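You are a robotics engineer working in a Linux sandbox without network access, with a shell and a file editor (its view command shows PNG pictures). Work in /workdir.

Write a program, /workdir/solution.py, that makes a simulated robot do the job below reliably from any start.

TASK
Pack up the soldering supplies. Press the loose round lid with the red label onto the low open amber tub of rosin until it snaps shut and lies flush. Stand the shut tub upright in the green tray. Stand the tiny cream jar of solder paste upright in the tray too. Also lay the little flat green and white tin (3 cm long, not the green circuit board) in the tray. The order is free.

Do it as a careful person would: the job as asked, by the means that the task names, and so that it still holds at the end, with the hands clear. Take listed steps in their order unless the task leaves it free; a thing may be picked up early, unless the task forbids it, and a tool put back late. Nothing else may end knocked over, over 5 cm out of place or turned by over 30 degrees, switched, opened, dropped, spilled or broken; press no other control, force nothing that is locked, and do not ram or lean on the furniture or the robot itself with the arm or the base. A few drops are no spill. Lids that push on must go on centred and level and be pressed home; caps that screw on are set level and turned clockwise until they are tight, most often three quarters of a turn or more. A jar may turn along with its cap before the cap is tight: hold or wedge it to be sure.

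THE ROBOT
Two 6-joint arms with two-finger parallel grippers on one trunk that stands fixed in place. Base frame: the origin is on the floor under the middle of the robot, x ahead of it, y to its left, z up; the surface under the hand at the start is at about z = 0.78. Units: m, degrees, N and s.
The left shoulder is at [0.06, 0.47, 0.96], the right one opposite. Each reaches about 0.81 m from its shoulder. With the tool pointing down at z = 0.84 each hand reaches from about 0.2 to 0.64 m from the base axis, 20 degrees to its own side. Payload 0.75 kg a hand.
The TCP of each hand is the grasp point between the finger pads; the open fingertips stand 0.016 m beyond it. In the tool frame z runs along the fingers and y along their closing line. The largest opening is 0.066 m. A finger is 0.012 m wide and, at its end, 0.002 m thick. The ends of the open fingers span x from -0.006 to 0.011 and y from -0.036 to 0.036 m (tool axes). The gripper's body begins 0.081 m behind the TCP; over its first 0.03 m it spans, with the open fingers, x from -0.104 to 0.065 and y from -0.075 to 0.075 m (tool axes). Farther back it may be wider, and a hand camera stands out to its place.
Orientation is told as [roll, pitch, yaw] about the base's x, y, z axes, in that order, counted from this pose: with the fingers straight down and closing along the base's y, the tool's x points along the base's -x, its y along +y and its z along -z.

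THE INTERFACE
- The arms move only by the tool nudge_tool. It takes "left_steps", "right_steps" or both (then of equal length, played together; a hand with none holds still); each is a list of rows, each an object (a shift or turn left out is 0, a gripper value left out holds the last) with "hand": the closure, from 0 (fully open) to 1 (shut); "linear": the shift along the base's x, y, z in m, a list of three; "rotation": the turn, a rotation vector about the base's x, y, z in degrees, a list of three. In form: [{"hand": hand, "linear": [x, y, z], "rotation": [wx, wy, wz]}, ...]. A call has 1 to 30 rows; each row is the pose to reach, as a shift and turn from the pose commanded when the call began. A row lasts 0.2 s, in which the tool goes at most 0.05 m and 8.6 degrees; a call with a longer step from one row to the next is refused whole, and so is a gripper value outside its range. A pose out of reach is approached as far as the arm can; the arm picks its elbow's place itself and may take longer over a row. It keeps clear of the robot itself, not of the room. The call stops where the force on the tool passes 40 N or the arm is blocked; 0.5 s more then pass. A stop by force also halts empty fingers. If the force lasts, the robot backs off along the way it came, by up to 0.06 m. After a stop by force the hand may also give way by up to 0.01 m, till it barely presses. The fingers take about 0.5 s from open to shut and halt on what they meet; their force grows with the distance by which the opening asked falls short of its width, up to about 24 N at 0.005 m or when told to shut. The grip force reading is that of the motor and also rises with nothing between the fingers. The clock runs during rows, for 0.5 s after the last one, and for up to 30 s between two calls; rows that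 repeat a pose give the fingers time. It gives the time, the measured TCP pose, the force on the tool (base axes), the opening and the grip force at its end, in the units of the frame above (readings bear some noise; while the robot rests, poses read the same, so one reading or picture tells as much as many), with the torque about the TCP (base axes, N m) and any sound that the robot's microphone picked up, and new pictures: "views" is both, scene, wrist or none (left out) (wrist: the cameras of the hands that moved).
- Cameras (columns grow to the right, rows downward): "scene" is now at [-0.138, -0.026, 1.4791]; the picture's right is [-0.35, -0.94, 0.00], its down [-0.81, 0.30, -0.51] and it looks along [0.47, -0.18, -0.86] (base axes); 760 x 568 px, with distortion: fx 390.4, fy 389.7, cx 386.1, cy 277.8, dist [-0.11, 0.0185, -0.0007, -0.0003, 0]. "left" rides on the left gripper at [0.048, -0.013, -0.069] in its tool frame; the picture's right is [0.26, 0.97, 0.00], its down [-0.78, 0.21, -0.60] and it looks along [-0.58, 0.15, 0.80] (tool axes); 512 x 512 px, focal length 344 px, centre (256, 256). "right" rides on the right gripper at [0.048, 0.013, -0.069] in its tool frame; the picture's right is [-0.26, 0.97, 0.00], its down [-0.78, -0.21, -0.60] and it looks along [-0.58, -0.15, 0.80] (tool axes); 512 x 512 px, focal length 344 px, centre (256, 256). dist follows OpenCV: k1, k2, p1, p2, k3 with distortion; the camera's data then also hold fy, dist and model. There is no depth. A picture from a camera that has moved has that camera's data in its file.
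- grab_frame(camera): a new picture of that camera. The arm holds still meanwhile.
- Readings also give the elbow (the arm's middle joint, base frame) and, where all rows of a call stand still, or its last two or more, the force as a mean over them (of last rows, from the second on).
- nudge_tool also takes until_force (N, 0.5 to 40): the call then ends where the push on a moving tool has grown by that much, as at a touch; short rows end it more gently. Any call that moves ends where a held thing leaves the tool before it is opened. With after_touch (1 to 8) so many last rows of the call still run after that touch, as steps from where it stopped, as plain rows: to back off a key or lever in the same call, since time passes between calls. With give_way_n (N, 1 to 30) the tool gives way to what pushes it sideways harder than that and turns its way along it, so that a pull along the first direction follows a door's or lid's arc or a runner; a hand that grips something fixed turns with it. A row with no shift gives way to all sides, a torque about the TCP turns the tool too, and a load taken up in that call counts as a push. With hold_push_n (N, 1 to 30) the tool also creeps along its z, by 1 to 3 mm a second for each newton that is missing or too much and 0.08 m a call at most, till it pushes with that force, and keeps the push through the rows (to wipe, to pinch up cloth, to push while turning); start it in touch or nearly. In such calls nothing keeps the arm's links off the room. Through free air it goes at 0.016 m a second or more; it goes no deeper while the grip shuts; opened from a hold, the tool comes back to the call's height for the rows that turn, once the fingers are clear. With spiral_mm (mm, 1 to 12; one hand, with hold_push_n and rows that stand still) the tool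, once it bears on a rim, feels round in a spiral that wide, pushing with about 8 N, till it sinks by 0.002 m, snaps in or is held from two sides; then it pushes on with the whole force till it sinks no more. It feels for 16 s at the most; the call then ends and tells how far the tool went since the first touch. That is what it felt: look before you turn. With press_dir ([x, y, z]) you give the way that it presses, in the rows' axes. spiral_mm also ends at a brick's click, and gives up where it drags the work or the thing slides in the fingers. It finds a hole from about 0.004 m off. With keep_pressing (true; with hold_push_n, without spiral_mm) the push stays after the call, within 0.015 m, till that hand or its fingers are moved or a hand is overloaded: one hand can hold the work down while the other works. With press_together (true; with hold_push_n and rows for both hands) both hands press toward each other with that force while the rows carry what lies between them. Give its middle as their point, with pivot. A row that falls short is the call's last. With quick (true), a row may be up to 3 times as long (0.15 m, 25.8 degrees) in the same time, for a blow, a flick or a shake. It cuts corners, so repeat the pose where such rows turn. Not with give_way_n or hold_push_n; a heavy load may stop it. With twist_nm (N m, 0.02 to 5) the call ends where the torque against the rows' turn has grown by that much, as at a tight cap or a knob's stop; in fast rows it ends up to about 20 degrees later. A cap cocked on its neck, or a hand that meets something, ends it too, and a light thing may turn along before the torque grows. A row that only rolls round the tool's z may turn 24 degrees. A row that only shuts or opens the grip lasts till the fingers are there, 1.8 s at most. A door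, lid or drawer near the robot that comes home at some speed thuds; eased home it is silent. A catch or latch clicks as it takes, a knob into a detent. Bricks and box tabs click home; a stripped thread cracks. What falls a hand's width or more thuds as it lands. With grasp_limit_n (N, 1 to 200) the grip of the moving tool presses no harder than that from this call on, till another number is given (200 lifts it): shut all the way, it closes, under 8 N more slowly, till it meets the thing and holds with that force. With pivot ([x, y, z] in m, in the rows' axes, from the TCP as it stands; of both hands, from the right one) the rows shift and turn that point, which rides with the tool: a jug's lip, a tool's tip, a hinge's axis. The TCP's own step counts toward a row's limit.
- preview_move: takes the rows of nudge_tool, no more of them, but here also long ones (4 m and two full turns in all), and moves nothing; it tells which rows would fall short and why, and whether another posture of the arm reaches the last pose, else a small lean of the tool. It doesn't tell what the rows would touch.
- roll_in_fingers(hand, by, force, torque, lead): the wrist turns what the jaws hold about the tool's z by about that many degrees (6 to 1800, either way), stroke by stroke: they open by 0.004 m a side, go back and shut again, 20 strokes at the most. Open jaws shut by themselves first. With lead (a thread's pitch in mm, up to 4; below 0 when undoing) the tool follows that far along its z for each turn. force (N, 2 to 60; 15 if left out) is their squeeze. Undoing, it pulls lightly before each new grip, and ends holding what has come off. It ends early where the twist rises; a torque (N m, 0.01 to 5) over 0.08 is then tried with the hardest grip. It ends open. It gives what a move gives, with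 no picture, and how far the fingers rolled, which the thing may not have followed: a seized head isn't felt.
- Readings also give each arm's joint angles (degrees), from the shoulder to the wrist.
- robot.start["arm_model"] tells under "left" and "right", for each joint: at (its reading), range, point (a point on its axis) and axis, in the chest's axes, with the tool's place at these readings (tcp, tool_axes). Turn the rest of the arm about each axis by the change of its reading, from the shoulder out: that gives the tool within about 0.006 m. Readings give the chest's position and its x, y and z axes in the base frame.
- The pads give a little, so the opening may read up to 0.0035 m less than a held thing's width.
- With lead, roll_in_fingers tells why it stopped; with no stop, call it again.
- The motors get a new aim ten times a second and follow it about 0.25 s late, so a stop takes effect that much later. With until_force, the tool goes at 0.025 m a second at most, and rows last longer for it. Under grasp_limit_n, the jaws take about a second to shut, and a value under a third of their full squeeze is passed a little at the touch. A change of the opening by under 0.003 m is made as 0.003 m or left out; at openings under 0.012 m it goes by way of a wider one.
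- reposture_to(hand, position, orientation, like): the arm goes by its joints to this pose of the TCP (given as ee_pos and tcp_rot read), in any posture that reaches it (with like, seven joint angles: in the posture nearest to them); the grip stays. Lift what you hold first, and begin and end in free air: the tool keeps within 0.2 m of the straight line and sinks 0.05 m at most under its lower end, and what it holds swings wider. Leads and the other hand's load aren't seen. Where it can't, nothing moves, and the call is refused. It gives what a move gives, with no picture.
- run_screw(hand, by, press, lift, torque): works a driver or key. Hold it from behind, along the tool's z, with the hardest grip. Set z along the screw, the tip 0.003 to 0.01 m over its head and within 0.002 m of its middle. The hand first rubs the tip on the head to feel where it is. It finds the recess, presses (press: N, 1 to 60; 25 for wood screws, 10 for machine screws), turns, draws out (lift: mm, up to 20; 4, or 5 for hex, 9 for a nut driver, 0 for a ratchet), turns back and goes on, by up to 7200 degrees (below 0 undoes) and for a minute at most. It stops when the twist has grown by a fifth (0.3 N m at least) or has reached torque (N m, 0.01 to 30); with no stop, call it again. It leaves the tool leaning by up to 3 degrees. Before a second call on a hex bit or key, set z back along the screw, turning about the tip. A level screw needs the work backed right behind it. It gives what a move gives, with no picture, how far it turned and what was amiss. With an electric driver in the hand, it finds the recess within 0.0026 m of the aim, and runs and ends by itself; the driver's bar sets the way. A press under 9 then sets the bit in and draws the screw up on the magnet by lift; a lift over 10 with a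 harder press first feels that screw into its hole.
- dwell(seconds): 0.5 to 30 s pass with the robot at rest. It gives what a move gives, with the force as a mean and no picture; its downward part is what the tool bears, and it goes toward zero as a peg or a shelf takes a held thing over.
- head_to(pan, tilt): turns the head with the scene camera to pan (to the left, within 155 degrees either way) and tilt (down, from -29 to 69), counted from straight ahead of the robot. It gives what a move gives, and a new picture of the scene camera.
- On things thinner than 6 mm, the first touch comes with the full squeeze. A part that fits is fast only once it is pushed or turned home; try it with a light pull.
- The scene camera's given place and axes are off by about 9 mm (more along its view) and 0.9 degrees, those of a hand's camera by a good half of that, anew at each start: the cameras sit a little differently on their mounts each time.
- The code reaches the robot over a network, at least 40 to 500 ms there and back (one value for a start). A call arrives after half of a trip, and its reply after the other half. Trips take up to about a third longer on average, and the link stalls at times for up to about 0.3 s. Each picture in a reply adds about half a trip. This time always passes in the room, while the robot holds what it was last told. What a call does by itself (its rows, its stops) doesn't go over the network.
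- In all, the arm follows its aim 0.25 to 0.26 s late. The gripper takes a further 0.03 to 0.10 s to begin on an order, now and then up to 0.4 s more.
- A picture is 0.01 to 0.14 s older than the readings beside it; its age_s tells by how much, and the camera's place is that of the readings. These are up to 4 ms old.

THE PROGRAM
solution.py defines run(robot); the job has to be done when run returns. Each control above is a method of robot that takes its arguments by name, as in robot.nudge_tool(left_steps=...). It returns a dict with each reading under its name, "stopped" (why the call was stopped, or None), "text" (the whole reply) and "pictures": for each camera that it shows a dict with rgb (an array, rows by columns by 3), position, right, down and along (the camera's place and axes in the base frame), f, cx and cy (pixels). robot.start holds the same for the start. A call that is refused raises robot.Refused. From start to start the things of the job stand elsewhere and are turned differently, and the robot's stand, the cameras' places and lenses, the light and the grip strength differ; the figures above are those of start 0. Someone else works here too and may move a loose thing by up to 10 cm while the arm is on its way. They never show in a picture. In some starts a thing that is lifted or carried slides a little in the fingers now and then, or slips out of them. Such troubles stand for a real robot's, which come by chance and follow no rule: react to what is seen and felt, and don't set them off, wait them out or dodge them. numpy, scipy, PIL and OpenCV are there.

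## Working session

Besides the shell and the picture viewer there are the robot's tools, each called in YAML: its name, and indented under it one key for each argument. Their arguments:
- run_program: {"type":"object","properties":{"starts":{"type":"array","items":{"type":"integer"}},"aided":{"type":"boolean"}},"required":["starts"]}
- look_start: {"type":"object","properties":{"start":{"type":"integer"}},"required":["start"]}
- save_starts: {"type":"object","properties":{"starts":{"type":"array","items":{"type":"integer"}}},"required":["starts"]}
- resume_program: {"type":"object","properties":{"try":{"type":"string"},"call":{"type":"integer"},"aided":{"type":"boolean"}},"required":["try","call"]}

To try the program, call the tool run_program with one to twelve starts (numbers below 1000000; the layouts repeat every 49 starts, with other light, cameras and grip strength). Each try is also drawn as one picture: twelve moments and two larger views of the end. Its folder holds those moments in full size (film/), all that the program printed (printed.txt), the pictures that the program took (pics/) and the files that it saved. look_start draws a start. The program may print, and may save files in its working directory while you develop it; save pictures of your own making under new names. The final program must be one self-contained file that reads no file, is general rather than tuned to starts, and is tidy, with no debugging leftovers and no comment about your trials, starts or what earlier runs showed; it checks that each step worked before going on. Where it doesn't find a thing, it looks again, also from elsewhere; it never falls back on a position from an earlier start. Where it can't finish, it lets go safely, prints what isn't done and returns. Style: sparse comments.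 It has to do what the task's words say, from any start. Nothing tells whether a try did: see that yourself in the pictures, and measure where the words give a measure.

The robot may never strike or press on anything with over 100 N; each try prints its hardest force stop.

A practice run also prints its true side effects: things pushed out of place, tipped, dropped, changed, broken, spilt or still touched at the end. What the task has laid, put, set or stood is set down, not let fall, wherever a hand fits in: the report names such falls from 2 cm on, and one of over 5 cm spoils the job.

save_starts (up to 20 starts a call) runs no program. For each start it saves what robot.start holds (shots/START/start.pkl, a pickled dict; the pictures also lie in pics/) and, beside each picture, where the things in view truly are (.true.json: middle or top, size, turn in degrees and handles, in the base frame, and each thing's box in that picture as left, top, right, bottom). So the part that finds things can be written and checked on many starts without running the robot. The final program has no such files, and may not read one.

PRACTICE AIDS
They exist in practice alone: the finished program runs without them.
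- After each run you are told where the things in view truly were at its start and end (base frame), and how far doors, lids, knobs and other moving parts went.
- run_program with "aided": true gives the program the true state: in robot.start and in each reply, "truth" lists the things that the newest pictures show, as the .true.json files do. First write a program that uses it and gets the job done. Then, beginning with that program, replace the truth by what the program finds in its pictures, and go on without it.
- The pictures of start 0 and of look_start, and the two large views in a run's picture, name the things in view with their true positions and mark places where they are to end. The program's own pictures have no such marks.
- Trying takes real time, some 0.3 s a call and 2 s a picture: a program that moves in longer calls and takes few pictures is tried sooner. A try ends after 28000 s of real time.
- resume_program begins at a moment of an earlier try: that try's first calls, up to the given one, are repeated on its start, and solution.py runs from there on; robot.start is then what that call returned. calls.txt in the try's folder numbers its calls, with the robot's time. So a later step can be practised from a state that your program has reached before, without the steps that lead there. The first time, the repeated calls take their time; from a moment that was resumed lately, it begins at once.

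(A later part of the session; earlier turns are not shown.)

run_program:
  starts: [331,332,343,344,345,346,347,348,349,350]

```text
start 331: the program ran to its end; ended at 475 s after 213 calls; force stops 0; side effects: none; picture: runs/044_start331/film.png
truly, at the start (base frame, m): rosin tub middle [0.437, 0.036, 0.791], turned -156.0 degrees; solder wick tin middle [0.311, -0.067, 0.783], turned 65.0 degrees; finished tray top [0.374, -0.195, 0.784], turned -81.0 degrees; solder paste jar middle [0.25, -0.04, 0.795], turned -90.0 degrees; lid middle [0.25, -0.04, 0.807], turned -90.0 degrees; lid middle [0.28, 0.1, 0.784], turned -90.0 degrees; soldering iron middle [0.515, 0.076, 0.811], turned 0.0 degrees; speaker board middle [0.475, -0.05, 0.781], turned -90.0 degrees; iron rest middle [0.515, 0.085, 0.8], turned -90.0 degrees; tray for finished repairs middle [0.374, -0.195, 0.793], turned -81.0 degrees; brass wool middle [0.625, 0.05, 0.794]; brass wool pot middle [0.625, 0.05, 0.795], turned -90.0 degrees; yellow cloth middle [0.661, -0.284, 0.783], its own corners [[0.58, -0.212, 0.787], [0.59, -0.359, 0.783], [0.737, -0.354, 0.784], [0.724, -0.21, 0.783]], 100% lying open; screw dish middle [0.645, 0.15, 0.787], turned -90.0 degrees; new speaker middle [0.675, -0.065, 0.782], turned -90.0 degrees; iron cord middle [0.502, 0.348, 0.786]
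truly, at the end (base frame, m): rosin tub middle [0.417, -0.187, 0.795], turned 154.0 degrees; solder wick tin middle [0.357, -0.198, 0.787], turned 35.0 degrees; finished tray top [0.374, -0.195, 0.784], turned -81.0 degrees; solder paste jar middle [0.312, -0.205, 0.799], turned -135.0 degrees; lid middle [0.312, -0.205, 0.811], turned -135.0 degrees; iron cord middle [0.502, 0.348, 0.786]; tray for finished repairs middle [0.374, -0.195, 0.793], turned -81.0 degrees; lid middle [0.417, -0.187, 0.804], turned -97.0 degrees; station heat knob middle [0.599, 0.364, 0.807], turned to -120.0 degrees (shut -120.0, open 120.0); SIM adapter middle [0.582, 0.373, 0.781], turned 4.0 degrees; plastic card middle [0.615, 0.407, 0.78], turned -178.0 degrees; sticker film middle [0.628, 0.454, 0.781], turned -166.0 degrees; soldering station middle [0.638, 0.344, 0.805], turned -148.0 degrees; SIM adapter middle [0.646, 0.496, 0.78], turned -147.0 degrees; connector strip middle [0.669, 0.461, 0.781], turned -165.0 degrees; yellow cloth middle [0.661, -0.284, 0.783], its own corners [[0.58, -0.212, 0.787], [0.59, -0.359, 0.783], [0.737, -0.354, 0.784], [0.724, -0.21, 0.783]], 100% lying open
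truly, parts that move: station heat knob turns from -120 (shut) to 120 (open) degrees: -120 at the start, -120 to -120 on the way, -120 at the end; station power switch turns from -10 (shut) to 10 (open) degrees: -10 at the start, -10 to -10 on the way, -10 at the end
Trying again: the tub is not where it was.

start 332: the program ran to its end; ended at 464 s after 229 calls; force stops 0; side effects: none; picture: runs/044_start332/film.png
truly, at the start (base frame, m): rosin tub middle [0.422, 0.085, 0.791], turned -162.0 degrees; solder wick tin middle [0.465, -0.019, 0.783], turned -43.0 degrees; finished tray top [0.391, -0.171, 0.784], turned -26.0 degrees; solder paste jar middle [0.3, 0.01, 0.795], turned -90.0 degrees; lid middle [0.3, 0.01, 0.807], turned -90.0 degrees; lid middle [0.33, 0.15, 0.784], turned -90.0 degrees; tray for finished repairs middle [0.391, -0.171, 0.793], turned -26.0 degrees; soldering iron middle [0.565, 0.126, 0.811], turned 0.0 degrees; speaker board middle [0.525, 0.0, 0.781], turned -90.0 degrees; iron rest middle [0.565, 0.135, 0.8], turned -90.0 degrees; brass wool middle [0.675, 0.1, 0.794]; brass wool pot middle [0.675, 0.1, 0.795], turned -90.0 degrees; iron cord middle [0.552, 0.398, 0.786]
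truly, at the end (base frame, m): rosin tub middle [0.413, -0.131, 0.795], turned 143.0 degrees; solder wick tin middle [0.384, -0.187, 0.787], turned -46.0 degrees; finished tray top [0.391, -0.171, 0.784], turned -26.0 degrees; solder paste jar middle [0.365, -0.226, 0.799], turned -105.0 degrees; lid middle [0.365, -0.226, 0.811], turned -105.0 degrees; iron cord middle [0.552, 0.398, 0.786]; tray for finished repairs middle [0.391, -0.171, 0.793], turned -26.0 degrees; lid middle [0.413, -0.131, 0.804], turned -148.0 degrees; station heat knob middle [0.649, 0.414, 0.807], turned to -120.0 degrees (shut -120.0, open 120.0); SIM adapter middle [0.632, 0.423, 0.781], turned 4.0 degrees; plastic card middle [0.666, 0.456, 0.78], turned -178.0 degrees; soldering iron middle [0.565, 0.126, 0.811], turned 0.0 degrees; soldering station middle [0.688, 0.394, 0.805], turned -148.0 degrees; sticker film middle [0.678, 0.503, 0.781], turned -166.0 degrees; iron rest middle [0.565, 0.135, 0.8], turned -90.0 degrees
truly, parts that move: station heat knob turns from -120 (shut) to 120 (open) degrees: -120 at the start, -120 to -120 on the way, -120 at the end
Trying again: the tin has left the fingers.

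start 343: the program ran to its end; ended at 376 s after 194 calls; force stops 0; side effects: none; picture: runs/044_start343/film.png
truly, at the start (base frame, m): rosin tub middle [0.368, 0.081, 0.791], turned 105.0 degrees; solder wick tin middle [0.335, -0.003, 0.783], turned -154.0 degrees; finished tray top [0.395, -0.15, 0.784], turned -56.0 degrees; solder paste jar middle [0.25, 0.01, 0.795], turned -90.0 degrees; lid middle [0.28, 0.15, 0.784], turned -90.0 degrees; lid middle [0.25, 0.01, 0.807], turned -90.0 degrees; tray for finished repairs middle [0.395, -0.15, 0.793], turned -56.0 degrees; soldering iron middle [0.515, 0.126, 0.811], turned 0.0 degrees; iron rest middle [0.515, 0.135, 0.8], turned -90.0 degrees; speaker board middle [0.475, 0.0, 0.781], turned -90.0 degrees; brass wool middle [0.625, 0.1, 0.794]; brass wool pot middle [0.625, 0.1, 0.795], turned -90.0 degrees; yellow cloth middle [0.661, -0.234, 0.783], its own corners [[0.58, -0.162, 0.787], [0.59, -0.309, 0.783], [0.737, -0.304, 0.784], [0.724, -0.161, 0.783]], 100% lying open; screw dish middle [0.645, 0.2, 0.787], turned -90.0 degrees; iron cord middle [0.502, 0.398, 0.786]; spare battery middle [0.672, -0.075, 0.782], turned 94.0 degrees
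truly, at the end (base frame, m): rosin tub middle [0.431, -0.126, 0.795], turned 101.0 degrees; solder wick tin middle [0.382, -0.161, 0.787], turned -139.0 degrees; finished tray top [0.395, -0.15, 0.784], turned -56.0 degrees; solder paste jar middle [0.344, -0.186, 0.799], turned -120.0 degrees; iron cord middle [0.502, 0.398, 0.786]; lid middle [0.344, -0.186, 0.811], turned -120.0 degrees; station heat knob middle [0.599, 0.414, 0.807], turned to -120.0 degrees (shut -120.0, open 120.0); tray for finished repairs middle [0.395, -0.15, 0.793], turned -56.0 degrees; lid middle [0.431, -0.126, 0.804], turned -85.0 degrees; plastic card middle [0.616, 0.456, 0.78], turned -178.0 degrees; soldering station middle [0.638, 0.394, 0.805], turned -148.0 degrees; soldering iron middle [0.515, 0.126, 0.811], turned 0.0 degrees; sticker film middle [0.628, 0.504, 0.781], turned -166.0 degrees; iron rest middle [0.515, 0.135, 0.8], turned -90.0 degrees; connector strip middle [0.67, 0.511, 0.781], turned -165.0 degrees; lid middle [0.701, 0.444, 0.805], turned -90.0 degrees
truly, parts that move: station heat knob turns from -120 (shut) to 120 (open) degrees: -120 at the start, -120 to -120 on the way, -120 at the end

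start 344: the program ran to its end; ended at 432 s after 216 calls; force stops 0; side effects: none; picture: runs/044_start344/film.png
truly, at the start (base frame, m): rosin tub middle [0.368, -0.032, 0.791], turned -34.0 degrees; solder wick tin middle [0.472, 0.033, 0.783], turned 24.0 degrees; finished tray top [0.475, -0.219, 0.784], turned -169.0 degrees; solder paste jar middle [0.3, -0.04, 0.795], turned -90.0 degrees; lid middle [0.33, 0.1, 0.784], turned -90.0 degrees; lid middle [0.3, -0.04, 0.807], turned -90.0 degrees; soldering iron middle [0.565, 0.076, 0.811], turned 0.0 degrees; tray for finished repairs middle [0.475, -0.219, 0.793], turned -169.0 degrees; speaker board middle [0.525, -0.05, 0.781], turned -90.0 degrees; iron rest middle [0.565, 0.085, 0.8], turned -90.0 degrees; brass wool middle [0.675, 0.05, 0.794]; brass wool pot middle [0.675, 0.05, 0.795], turned -90.0 degrees; iron cord middle [0.552, 0.348, 0.786]; screw dish middle [0.695, 0.15, 0.787], turned -90.0 degrees
truly, at the end (base frame, m): rosin tub middle [0.469, -0.176, 0.795], turned -35.0 degrees; solder wick tin middle [0.479, -0.235, 0.787], turned 70.0 degrees; finished tray top [0.475, -0.219, 0.784], turned -169.0 degrees; solder paste jar middle [0.488, -0.28, 0.799], turned -60.0 degrees; lid middle [0.488, -0.28, 0.811], turned -60.0 degrees; tray for finished repairs middle [0.475, -0.219, 0.793], turned -169.0 degrees; iron cord middle [0.552, 0.348, 0.786]; lid middle [0.469, -0.176, 0.804], turned -115.0 degrees; station heat knob middle [0.649, 0.364, 0.807], turned to -120.0 degrees (shut -120.0, open 120.0); plastic card middle [0.666, 0.406, 0.78], turned -178.0 degrees; sticker film middle [0.678, 0.453, 0.781], turned -166.0 degrees; soldering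 station middle [0.688, 0.344, 0.805], turned -148.0 degrees; soldering iron middle [0.565, 0.076, 0.811], turned 0.0 degrees; yellow cloth middle [0.711, -0.284, 0.783], its own corners [[0.63, -0.212, 0.787], [0.64, -0.359, 0.783], [0.787, -0.354, 0.784], [0.774, -0.211, 0.783]], 100% lying open
truly, parts that move: station heat knob turns from -120 (shut) to 120 (open) degrees: -120 at the start, -120 to -120 on the way, -120 at the end; station power switch turns from -10 (shut) to 10 (open) degrees: -10 at the start, -10 to -10 on the way, -10 at the end

start 345: the program ran to its end; ended at 508 s after 207 calls; force stops 0; side effects: none; picture: runs/044_start345/film.png
truly, at the start (base frame, m): rosin tub middle [0.351, 0.06, 0.791], turned -109.0 degrees; solder wick tin middle [0.42, 0.05, 0.783], turned 135.0 degrees; finished tray top [0.333, -0.156, 0.784], turned -12.0 degrees; solder paste jar middle [0.25, 0.01, 0.795], turned -90.0 degrees; tray for finished repairs middle [0.333, -0.156, 0.793], turned -12.0 degrees; lid middle [0.25, 0.01, 0.807], turned -90.0 degrees; lid middle [0.28, 0.15, 0.784], turned -90.0 degrees; soldering iron middle [0.515, 0.126, 0.811], turned 0.0 degrees; speaker board middle [0.475, 0.0, 0.781], turned -90.0 degrees; iron rest middle [0.515, 0.135, 0.8], turned -90.0 degrees; brass wool middle [0.625, 0.1, 0.794]; brass wool pot middle [0.625, 0.1, 0.795], turned -90.0 degrees; yellow cloth middle [0.661, -0.234, 0.783], its own corners [[0.58, -0.162, 0.787], [0.59, -0.309, 0.783], [0.737, -0.304, 0.784], [0.724, -0.161, 0.783]], 100% lying open; spare battery middle [0.672, -0.075, 0.782], turned 94.0 degrees; screw dish middle [0.645, 0.2, 0.787], turned -90.0 degrees; new speaker middle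 [0.675, -0.015, 0.782], turned -90.0 degrees
truly, at the end (base frame, m): rosin tub middle [0.344, -0.111, 0.795], turned -153.0 degrees; solder wick tin middle [0.329, -0.174, 0.787], turned 46.0 degrees; finished tray top [0.333, -0.156, 0.784], turned -12.0 degrees; solder paste jar middle [0.32, -0.218, 0.799], turned -90.0 degrees; lid middle [0.32, -0.218, 0.811], turned -90.0 degrees; iron cord middle [0.502, 0.398, 0.786]; tray for finished repairs middle [0.333, -0.156, 0.793], turned -12.0 degrees; station heat knob middle [0.599, 0.414, 0.807], turned to -120.0 degrees (shut -120.0, open 120.0); lid middle [0.344, -0.111, 0.804], turned -130.0 degrees; plastic card middle [0.616, 0.456, 0.78], turned -178.0 degrees; soldering station middle [0.638, 0.394, 0.805], turned -148.0 degrees; sticker film middle [0.628, 0.504, 0.781], turned -166.0 degrees; soldering iron middle [0.515, 0.126, 0.811], turned 0.0 degrees; iron rest middle [0.515, 0.135, 0.8], turned -90.0 degrees; connector strip middle [0.67, 0.511, 0.781], turned -165.0 degrees; lid middle [0.701, 0.444, 0.805], turned -90.0 degrees
truly, parts that move: station heat knob turns from -120 (shut) to 120 (open) degrees: -120 at the start, -120 to -120 on the way, -120 at the end; station power switch turns from -10 (shut) to 10 (open) degrees: -10 at the start, -10 to -10 on the way, -10 at the end

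start 346: the program ran to its end; ended at 392 s after 182 calls; force stops 0; side effects: none; picture: runs/044_start346/film.png
truly, at the start (base frame, m): rosin tub middle [0.41, 0.045, 0.791], turned -66.0 degrees; solder wick tin middle [0.424, -0.023, 0.783], turned 164.0 degrees; finished tray top [0.44, -0.136, 0.784], turned -88.0 degrees; solder paste jar middle [0.3, 0.01, 0.795], turned -90.0 degrees; lid middle [0.3, 0.01, 0.807], turned -90.0 degrees; lid middle [0.33, 0.15, 0.784], turned -90.0 degrees; tray for finished repairs middle [0.44, -0.136, 0.793], turned -88.0 degrees; soldering iron middle [0.565, 0.126, 0.811], turned 0.0 degrees; speaker board middle [0.525, 0.0, 0.781], turned -90.0 degrees; iron rest middle [0.565, 0.135, 0.8], turned -90.0 degrees; brass wool middle [0.675, 0.1, 0.794]; brass wool pot middle [0.675, 0.1, 0.795], turned -90.0 degrees; screw dish middle [0.695, 0.2, 0.787], turned -90.0 degrees; iron cord middle [0.552, 0.398, 0.786]
truly, at the end (base frame, m): rosin tub middle [0.482, -0.134, 0.795], turned -96.0 degrees; solder wick tin middle [0.423, -0.136, 0.787], turned 90.0 degrees; finished tray top [0.44, -0.136, 0.784], turned -88.0 degrees; solder paste jar middle [0.377, -0.138, 0.799], turned -135.0 degrees; iron cord middle [0.552, 0.398, 0.786]; lid middle [0.377, -0.138, 0.811], turned -135.0 degrees; tray for finished repairs middle [0.44, -0.136, 0.793], turned -88.0 degrees; lid middle [0.482, -0.134, 0.804], turned -119.0 degrees; station heat knob middle [0.649, 0.414, 0.807], turned to -120.0 degrees (shut -120.0, open 120.0); plastic card middle [0.666, 0.456, 0.78], turned -178.0 degrees; soldering iron middle [0.565, 0.126, 0.811], turned 0.0 degrees; soldering station middle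 [0.688, 0.394, 0.805], turned -148.0 degrees; sticker film middle [0.678, 0.503, 0.781], turned -166.0 degrees; iron rest middle [0.565, 0.135, 0.8], turned -90.0 degrees
truly, parts that move: station heat knob turns from -120 (shut) to 120 (open) degrees: -120 at the start, -120 to -120 on the way, -120 at the end; top drawer slides from 0 (shut) to 273 (open) mm: 0 at the start, 0 to 0 on the way, 0 at the end

start 347: the program ran to its end; ended at 400 s after 187 calls; force stops 0; side effects: none; picture: runs/044_start347/film.png
truly, at the start (base frame, m): rosin tub middle [0.271, -0.124, 0.791], turned 98.0 degrees; solder wick tin middle [0.377, -0.06, 0.783], turned 32.0 degrees; finished tray top [0.414, -0.227, 0.784], turned -4.0 degrees; solder paste jar middle [0.25, -0.04, 0.795], turned -90.0 degrees; lid middle [0.28, 0.1, 0.784], turned -90.0 degrees; lid middle [0.25, -0.04, 0.807], turned -90.0 degrees; soldering iron middle [0.515, 0.076, 0.811], turned 0.0 degrees; speaker board middle [0.475, -0.05, 0.781], turned -90.0 degrees; iron rest middle [0.515, 0.085, 0.8], turned -90.0 degrees; tray for finished repairs middle [0.414, -0.227, 0.793], turned -4.0 degrees; brass wool middle [0.625, 0.05, 0.794]; brass wool pot middle [0.625, 0.05, 0.795], turned -90.0 degrees; screw dish middle [0.645, 0.15, 0.787], turned -90.0 degrees; iron cord middle [0.502, 0.348, 0.786]; new speaker middle [0.675, -0.065, 0.782], turned -90.0 degrees; solder dispenser middle [0.71, 0.085, 0.786], turned -82.0 degrees
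truly, at the end (base frame, m): rosin tub middle [0.42, -0.187, 0.795], turned 70.0 degrees; solder wick tin middle [0.412, -0.245, 0.787], turned 62.0 degrees; finished tray top [0.415, -0.227, 0.784], turned -4.0 degrees; solder paste jar middle [0.411, -0.289, 0.799], turned -75.0 degrees; lid middle [0.411, -0.289, 0.811], turned -75.0 degrees; iron cord middle [0.502, 0.348, 0.786]; tray for finished repairs middle [0.415, -0.227, 0.793], turned -4.0 degrees; lid middle [0.42, -0.187, 0.804], turned -129.0 degrees; station heat knob middle [0.599, 0.364, 0.807], turned to -120.0 degrees (shut -120.0, open 120.0); SIM adapter middle [0.582, 0.373, 0.781], turned 4.0 degrees; plastic card middle [0.616, 0.406, 0.78], turned -178.0 degrees; sticker film middle [0.628, 0.454, 0.781], turned -166.0 degrees; soldering station middle [0.638, 0.344, 0.805], turned -148.0 degrees; SIM adapter middle [0.646, 0.496, 0.78], turned -147.0 degrees; connector strip middle [0.67, 0.461, 0.781], turned -165.0 degrees; soldering iron middle [0.515, 0.076, 0.811], turned 0.0 degrees
truly, parts that move: station heat knob turns from -120 (shut) to 120 (open) degrees: -120 at the start, -120 to -120 on the way, -120 at the end

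start 348: the program ran to its end; ended at 539 s after 243 calls; force stops 0; side effects: none; picture: runs/044_start348/film.png
truly, at the start (base frame, m): rosin tub middle [0.461, 0.109, 0.791], turned -26.0 degrees; solder wick tin middle [0.475, 0.013, 0.783], turned -116.0 degrees; finished tray top [0.352, -0.144, 0.784], turned 55.0 degrees; solder paste jar middle [0.3, 0.01, 0.795], turned -90.0 degrees; lid middle [0.33, 0.15, 0.784], turned -90.0 degrees; lid middle [0.3, 0.01, 0.807], turned -90.0 degrees; tray for finished repairs middle [0.352, -0.144, 0.793], turned 55.0 degrees; soldering iron middle [0.565, 0.126, 0.811], turned 0.0 degrees; iron rest middle [0.565, 0.135, 0.8], turned -90.0 degrees; speaker board middle [0.525, 0.0, 0.781], turned -90.0 degrees; iron cord middle [0.552, 0.398, 0.786]; brass wool middle [0.675, 0.1, 0.794]; brass wool pot middle [0.675, 0.1, 0.795], turned -90.0 degrees; screw dish middle [0.695, 0.2, 0.787], turned -90.0 degrees
truly, at the end (base frame, m): rosin tub middle [0.388, -0.167, 0.795], turned -79.0 degrees; solder wick tin middle [0.338, -0.133, 0.787], turned 169.0 degrees; finished tray top [0.352, -0.144, 0.784], turned 55.0 degrees; solder paste jar middle [0.303, -0.106, 0.799], turned -165.0 degrees; iron cord middle [0.552, 0.398, 0.786]; lid middle [0.388, -0.167, 0.804], turned -147.0 degrees; tray for finished repairs middle [0.352, -0.144, 0.793], turned 55.0 degrees; lid middle [0.303, -0.106, 0.811], turned -165.0 degrees; station heat knob middle [0.649, 0.414, 0.807], turned to -120.0 degrees (shut -120.0, open 120.0); SIM adapter middle [0.632, 0.423, 0.781], turned 4.0 degrees; soldering iron middle [0.565, 0.126, 0.811], turned 0.0 degrees; plastic card middle [0.666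, 0.456, 0.78], turned -178.0 degrees; soldering station middle [0.688, 0.394, 0.805], turned -148.0 degrees; sticker film middle [0.678, 0.503, 0.781], turned -166.0 degrees; iron rest middle [0.565, 0.135, 0.8], turned -90.0 degrees
truly, parts that move: station heat knob turns from -120 (shut) to 120 (open) degrees: -120 at the start, -120 to -120 on the way, -120 at the end
Trying again: the tub is not where it was.

start 349: the program ran to its end; ended at 397 s after 202 calls; force stops 0; side effects: none; picture: runs/044_start349/film.png
truly, at the start (base frame, m): rosin tub middle [0.514, 0.081, 0.791], turned 68.0 degrees; solder wick tin middle [0.501, 0.002, 0.783], turned 94.0 degrees; finished tray top [0.519, -0.24, 0.784], turned 8.0 degrees; solder paste jar middle [0.35, -0.04, 0.795], turned -90.0 degrees; lid middle [0.35, -0.04, 0.807], turned -90.0 degrees; tray for finished repairs middle [0.519, -0.24, 0.793], turned 8.0 degrees; lid middle [0.38, 0.1, 0.784], turned -90.0 degrees; speaker board middle [0.575, -0.05, 0.781], turned -90.0 degrees; soldering iron middle [0.615, 0.076, 0.811], turned 0.0 degrees; iron rest middle [0.615, 0.085, 0.8], turned -90.0 degrees
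truly, at the end (base frame, m): rosin tub middle [0.511, -0.193, 0.795], turned 52.0 degrees; solder wick tin middle [0.53, -0.244, 0.787], turned 94.0 degrees; finished tray top [0.519, -0.24, 0.784], turned 9.0 degrees; solder paste jar middle [0.529, -0.301, 0.799], turned -60.0 degrees; lid middle [0.529, -0.301, 0.811], turned -60.0 degrees; tray for finished repairs middle [0.519, -0.24, 0.793], turned 9.0 degrees; lid middle [0.511, -0.193, 0.804], turned -97.0 degrees; iron cord middle [0.602, 0.348, 0.786]; station heat knob middle [0.699, 0.364, 0.807], turned to -120.0 degrees (shut -120.0, open 120.0); SIM adapter middle [0.682, 0.373, 0.781], turned 4.0 degrees; plastic card middle [0.716, 0.406, 0.78], turned -178.0 degrees
truly, parts that move: station heat knob turns from -120 (shut) to 120 (open) degrees: -120 at the start, -120 to -120 on the way, -120 at the end; station power switch turns from -10 (shut) to 10 (open) degrees: -10 at the start, -10 to -10 on the way, -10 at the end; top drawer slides from 0 (shut) to 273 (open) mm: 0 at the start, 0 to 0 on the way, 0 at the end

start 350: the program ran to its end; ended at 422 s after 208 calls; force stops 0; side effects: none; picture: runs/044_start350/film.png
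truly, at the start (base frame, m): rosin tub middle [0.413, 0.067, 0.791], turned 17.0 degrees; solder wick tin middle [0.46, -0.013, 0.783], turned 130.0 degrees; finished tray top [0.418, -0.208, 0.784], turned 86.0 degrees; solder paste jar middle [0.3, -0.09, 0.795], turned -90.0 degrees; lid middle [0.33, 0.05, 0.784], turned -90.0 degrees; lid middle [0.3, -0.09, 0.807], turned -90.0 degrees; tray for finished repairs middle [0.418, -0.208, 0.793], turned 86.0 degrees; soldering iron middle [0.565, 0.026, 0.811], turned 0.0 degrees; iron rest middle [0.565, 0.035, 0.8], turned -90.0 degrees; speaker board middle [0.525, -0.1, 0.781], turned -90.0 degrees; yellow cloth middle [0.711, -0.334, 0.783], its own corners [[0.63, -0.262, 0.787], [0.64, -0.409, 0.783], [0.787, -0.404, 0.784], [0.774, -0.261, 0.783]], 100% lying open; iron cord middle [0.552, 0.298, 0.786]; brass wool middle [0.675, 0.0, 0.794]; brass wool pot middle [0.675, 0.0, 0.795], turned -90.0 degrees; spare battery middle [0.722, -0.175, 0.782], turned 94.0 degrees; screw dish middle [0.695, 0.1, 0.787], turned -90.0 degrees
truly, at the end (base frame, m): rosin tub middle [0.462, -0.209, 0.795], turned -7.0 degrees; solder wick tin middle [0.401, -0.206, 0.787], turned 85.0 degrees; finished tray top [0.418, -0.208, 0.784], turned 86.0 degrees; solder paste jar middle [0.358, -0.201, 0.799], turned -120.0 degrees; lid middle [0.358, -0.201, 0.811], turned -120.0 degrees; tray for finished repairs middle [0.418, -0.208, 0.793], turned 86.0 degrees; lid middle [0.462, -0.209, 0.804], turned -111.0 degrees; iron cord middle [0.552, 0.298, 0.786]; station heat knob middle [0.649, 0.314, 0.807], turned to -120.0 degrees (shut -120.0, open 120.0); plastic card middle [0.666, 0.356, 0.78], turned -178.0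 degrees; sticker film middle [0.678, 0.403, 0.781], turned -166.0 degrees; soldering station middle [0.688, 0.294, 0.805], turned -148.0 degrees; speaker board middle [0.525, -0.1, 0.781], turned -90.0 degrees; connector strip middle [0.719, 0.411, 0.781], turned -165.0 degrees
truly, parts that move: station heat knob turns from -120 (shut) to 120 (open) degrees: -120 at the start, -120 to -120 on the way, -120 at the end; station power switch turns from -10 (shut) to 10 (open) degrees: -10 at the start, -10 to -10 on the way, -10 at the end; top drawer slides from 0 (shut) to 273 (open) mm: 0 at the start, 0 to 0 on the way, 0 at the end
```

View /workdir/runs/044_start332/film.png

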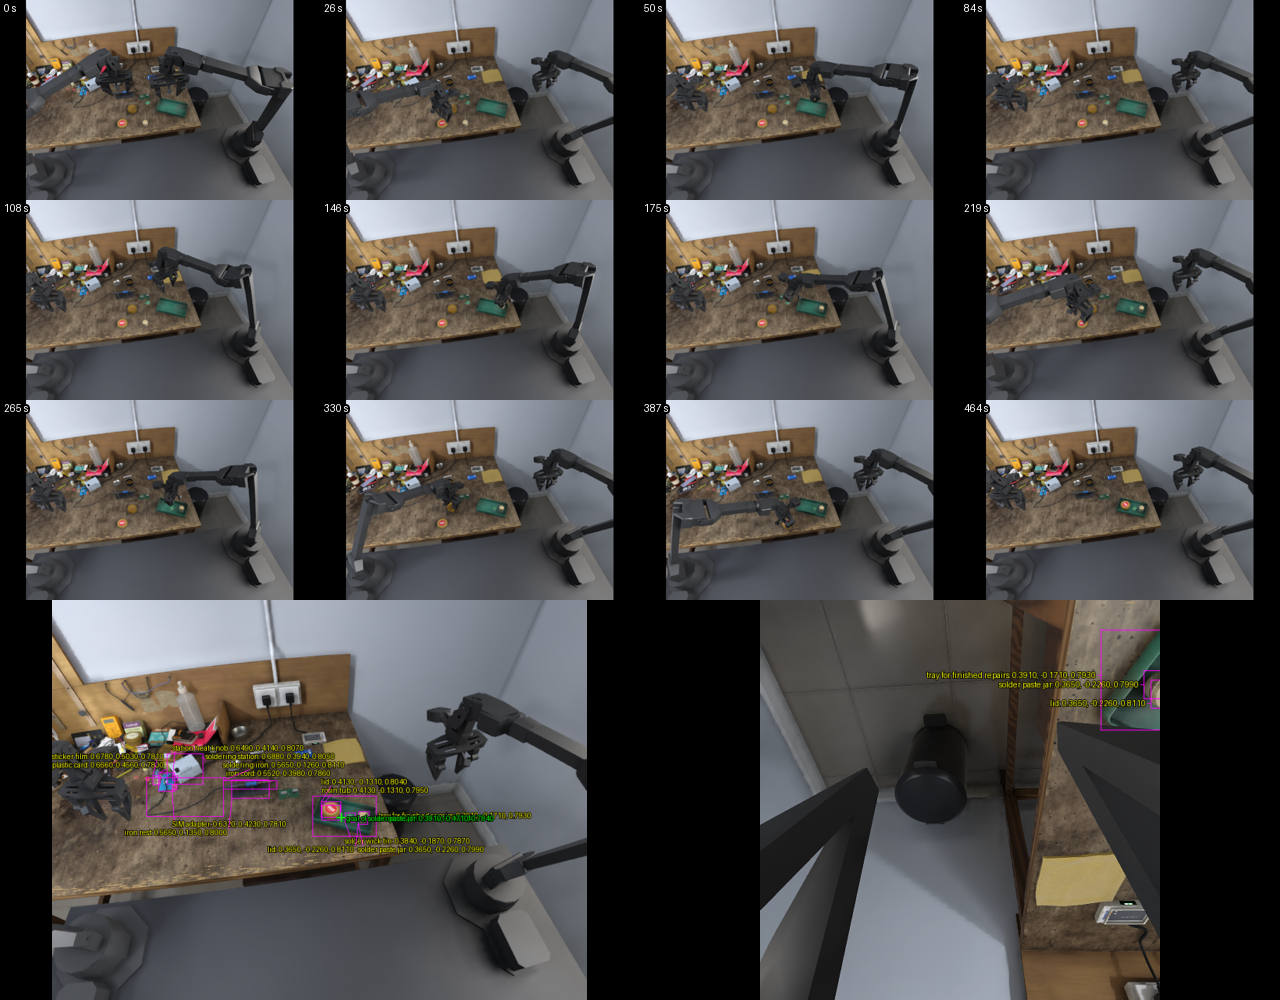

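```bash
cd /workdir; for s in 331 348 332; do echo == $s; ls runs/044_start$s/pics | grep png | tr '\n' ' '; echo; done; sed -n 1,5p runs/044_start331/calls.txt | cut -c1-200
```

```text
== 331
000_left.png 000_right.png 000_scene.png 004_left.png 007_left.png 010_left.png 012_left.png 015_left.png 018_left.png 021_left.png 025_right.png 028_right.png 030_right.png 033_right.png 036_right.png 038_right.png 041_right.png 046_left.png 049_left.png 051_left.png 056_right.png 058_right.png 061_right.png 065_right.png 070_right.png 076_right.png 080_right.png 089_right.png 092_right.png 095_right.png 100_right.png 107_right.png 110_right.png 120_right.png 122_right.png 127_left.png 132_left.png 137_left.png 140_left.png 142_left.png 145_right.png 148_right.png 150_right.png 153_right.png 155_right.png 160_left.png 164_left.png 172_left.png 175_left.png 181_left.png 186_left.png 190_left.png 196_left.png 198_left.png 206_left.png 212_left.png 218_right.png 222_right.png 236_right.png 239_right.png 248_right.png 250_right.png 
== 348
000_left.png 000_right.png 000_scene.png 004_left.png 007_left.png 010_left.png 012_left.png 015_left.png 018_left.png 021_left.png 025_right.png 028_right.png 030_right.png 033_right.png 036_right.png 038_right.png 041_right.png 046_left.png 049_left.png 051_left.png 056_right.png 058_right.png 061_right.png 065_right.png 070_right.png 076_right.png 080_right.png 088_right.png 091_right.png 096_left.png 100_left.png 106_left.png 112_left.png 113_left.png 116_left.png 127_left.png 134_right.png 138_right.png 146_right.png 148_right.png 158_right.png 160_right.png 165_left.png 169_left.png 172_left.png 174_left.png 178_right.png 180_right.png 182_right.png 185_right.png 187_right.png 192_left.png 196_left.png 203_left.png 206_left.png 212_left.png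 216_left.png 221_left.png 233_left.png 236_left.png 244_left.png 249_left.png 255_right.png 259_right.png 268_right.png 270_right.png 280_right.png 282_right.png 
== 332
000_left.png 000_right.png 000_scene.png 004_left.png 007_left.png 009_left.png 012_left.png 015_left.png 017_left.png 020_left.png 024_right.png 027_right.png 029_right.png 032_right.png 035_right.png 037_right.png 040_right.png 044_left.png 047_left.png 049_left.png 053_right.png 056_right.png 058_right.png 062_right.png 067_right.png 073_right.png 077_right.png 078_right.png 080_right.png 089_right.png 091_right.png 095_right.png 099_right.png 106_right.png 117_left.png 119_left.png 122_left.png 125_right.png 128_right.png 130_right.png 133_right.png 135_right.png 138_right.png 144_right.png 150_right.png 153_right.png 162_right.png 165_right.png 170_left.png 175_left.png 183_left.png 188_left.png 197_left.png 201_left.png 205_left.png 217_left.png 219_left.png 229_left.png 234_left.png 240_right.png 244_right.png 250_right.png 252_right.png 261_right.png 264_right.png 
1 2.9 s nudge_tool
2 6.3 s nudge_tool
3 7.2 s nudge_tool
4 12.2 s nudge_tool
5 13.2 s nudge_tool
```

```bash
cd /workdir; python3 - <<'E'
from PIL import Image, ImageDraw
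def sheet(items,out):
    W=Image.new('RGB',(400*4,400*((len(items)+3)//4)))
    for i,(r,f) in enumerate(items):
        im=Image.open(f'runs/044_start{r}/pics/{f}.png').convert('RGB').resize((400,400))
        ImageDraw.Draw(im).text((5,5),f'{r} {f}',fill='yellow')
        W.paste(im,(400*(i%4),400*(i//4)))
    W.save(out)
sheet([(331,'049_left'),(331,'127_left'),(331,'132_left'),(331,'140_left'),(348,'049_left'),(348,'165_left'),(348,'172_left'),(348,'192_left')],'/tmp/s1.png')
E
```

```text
(no output)
```

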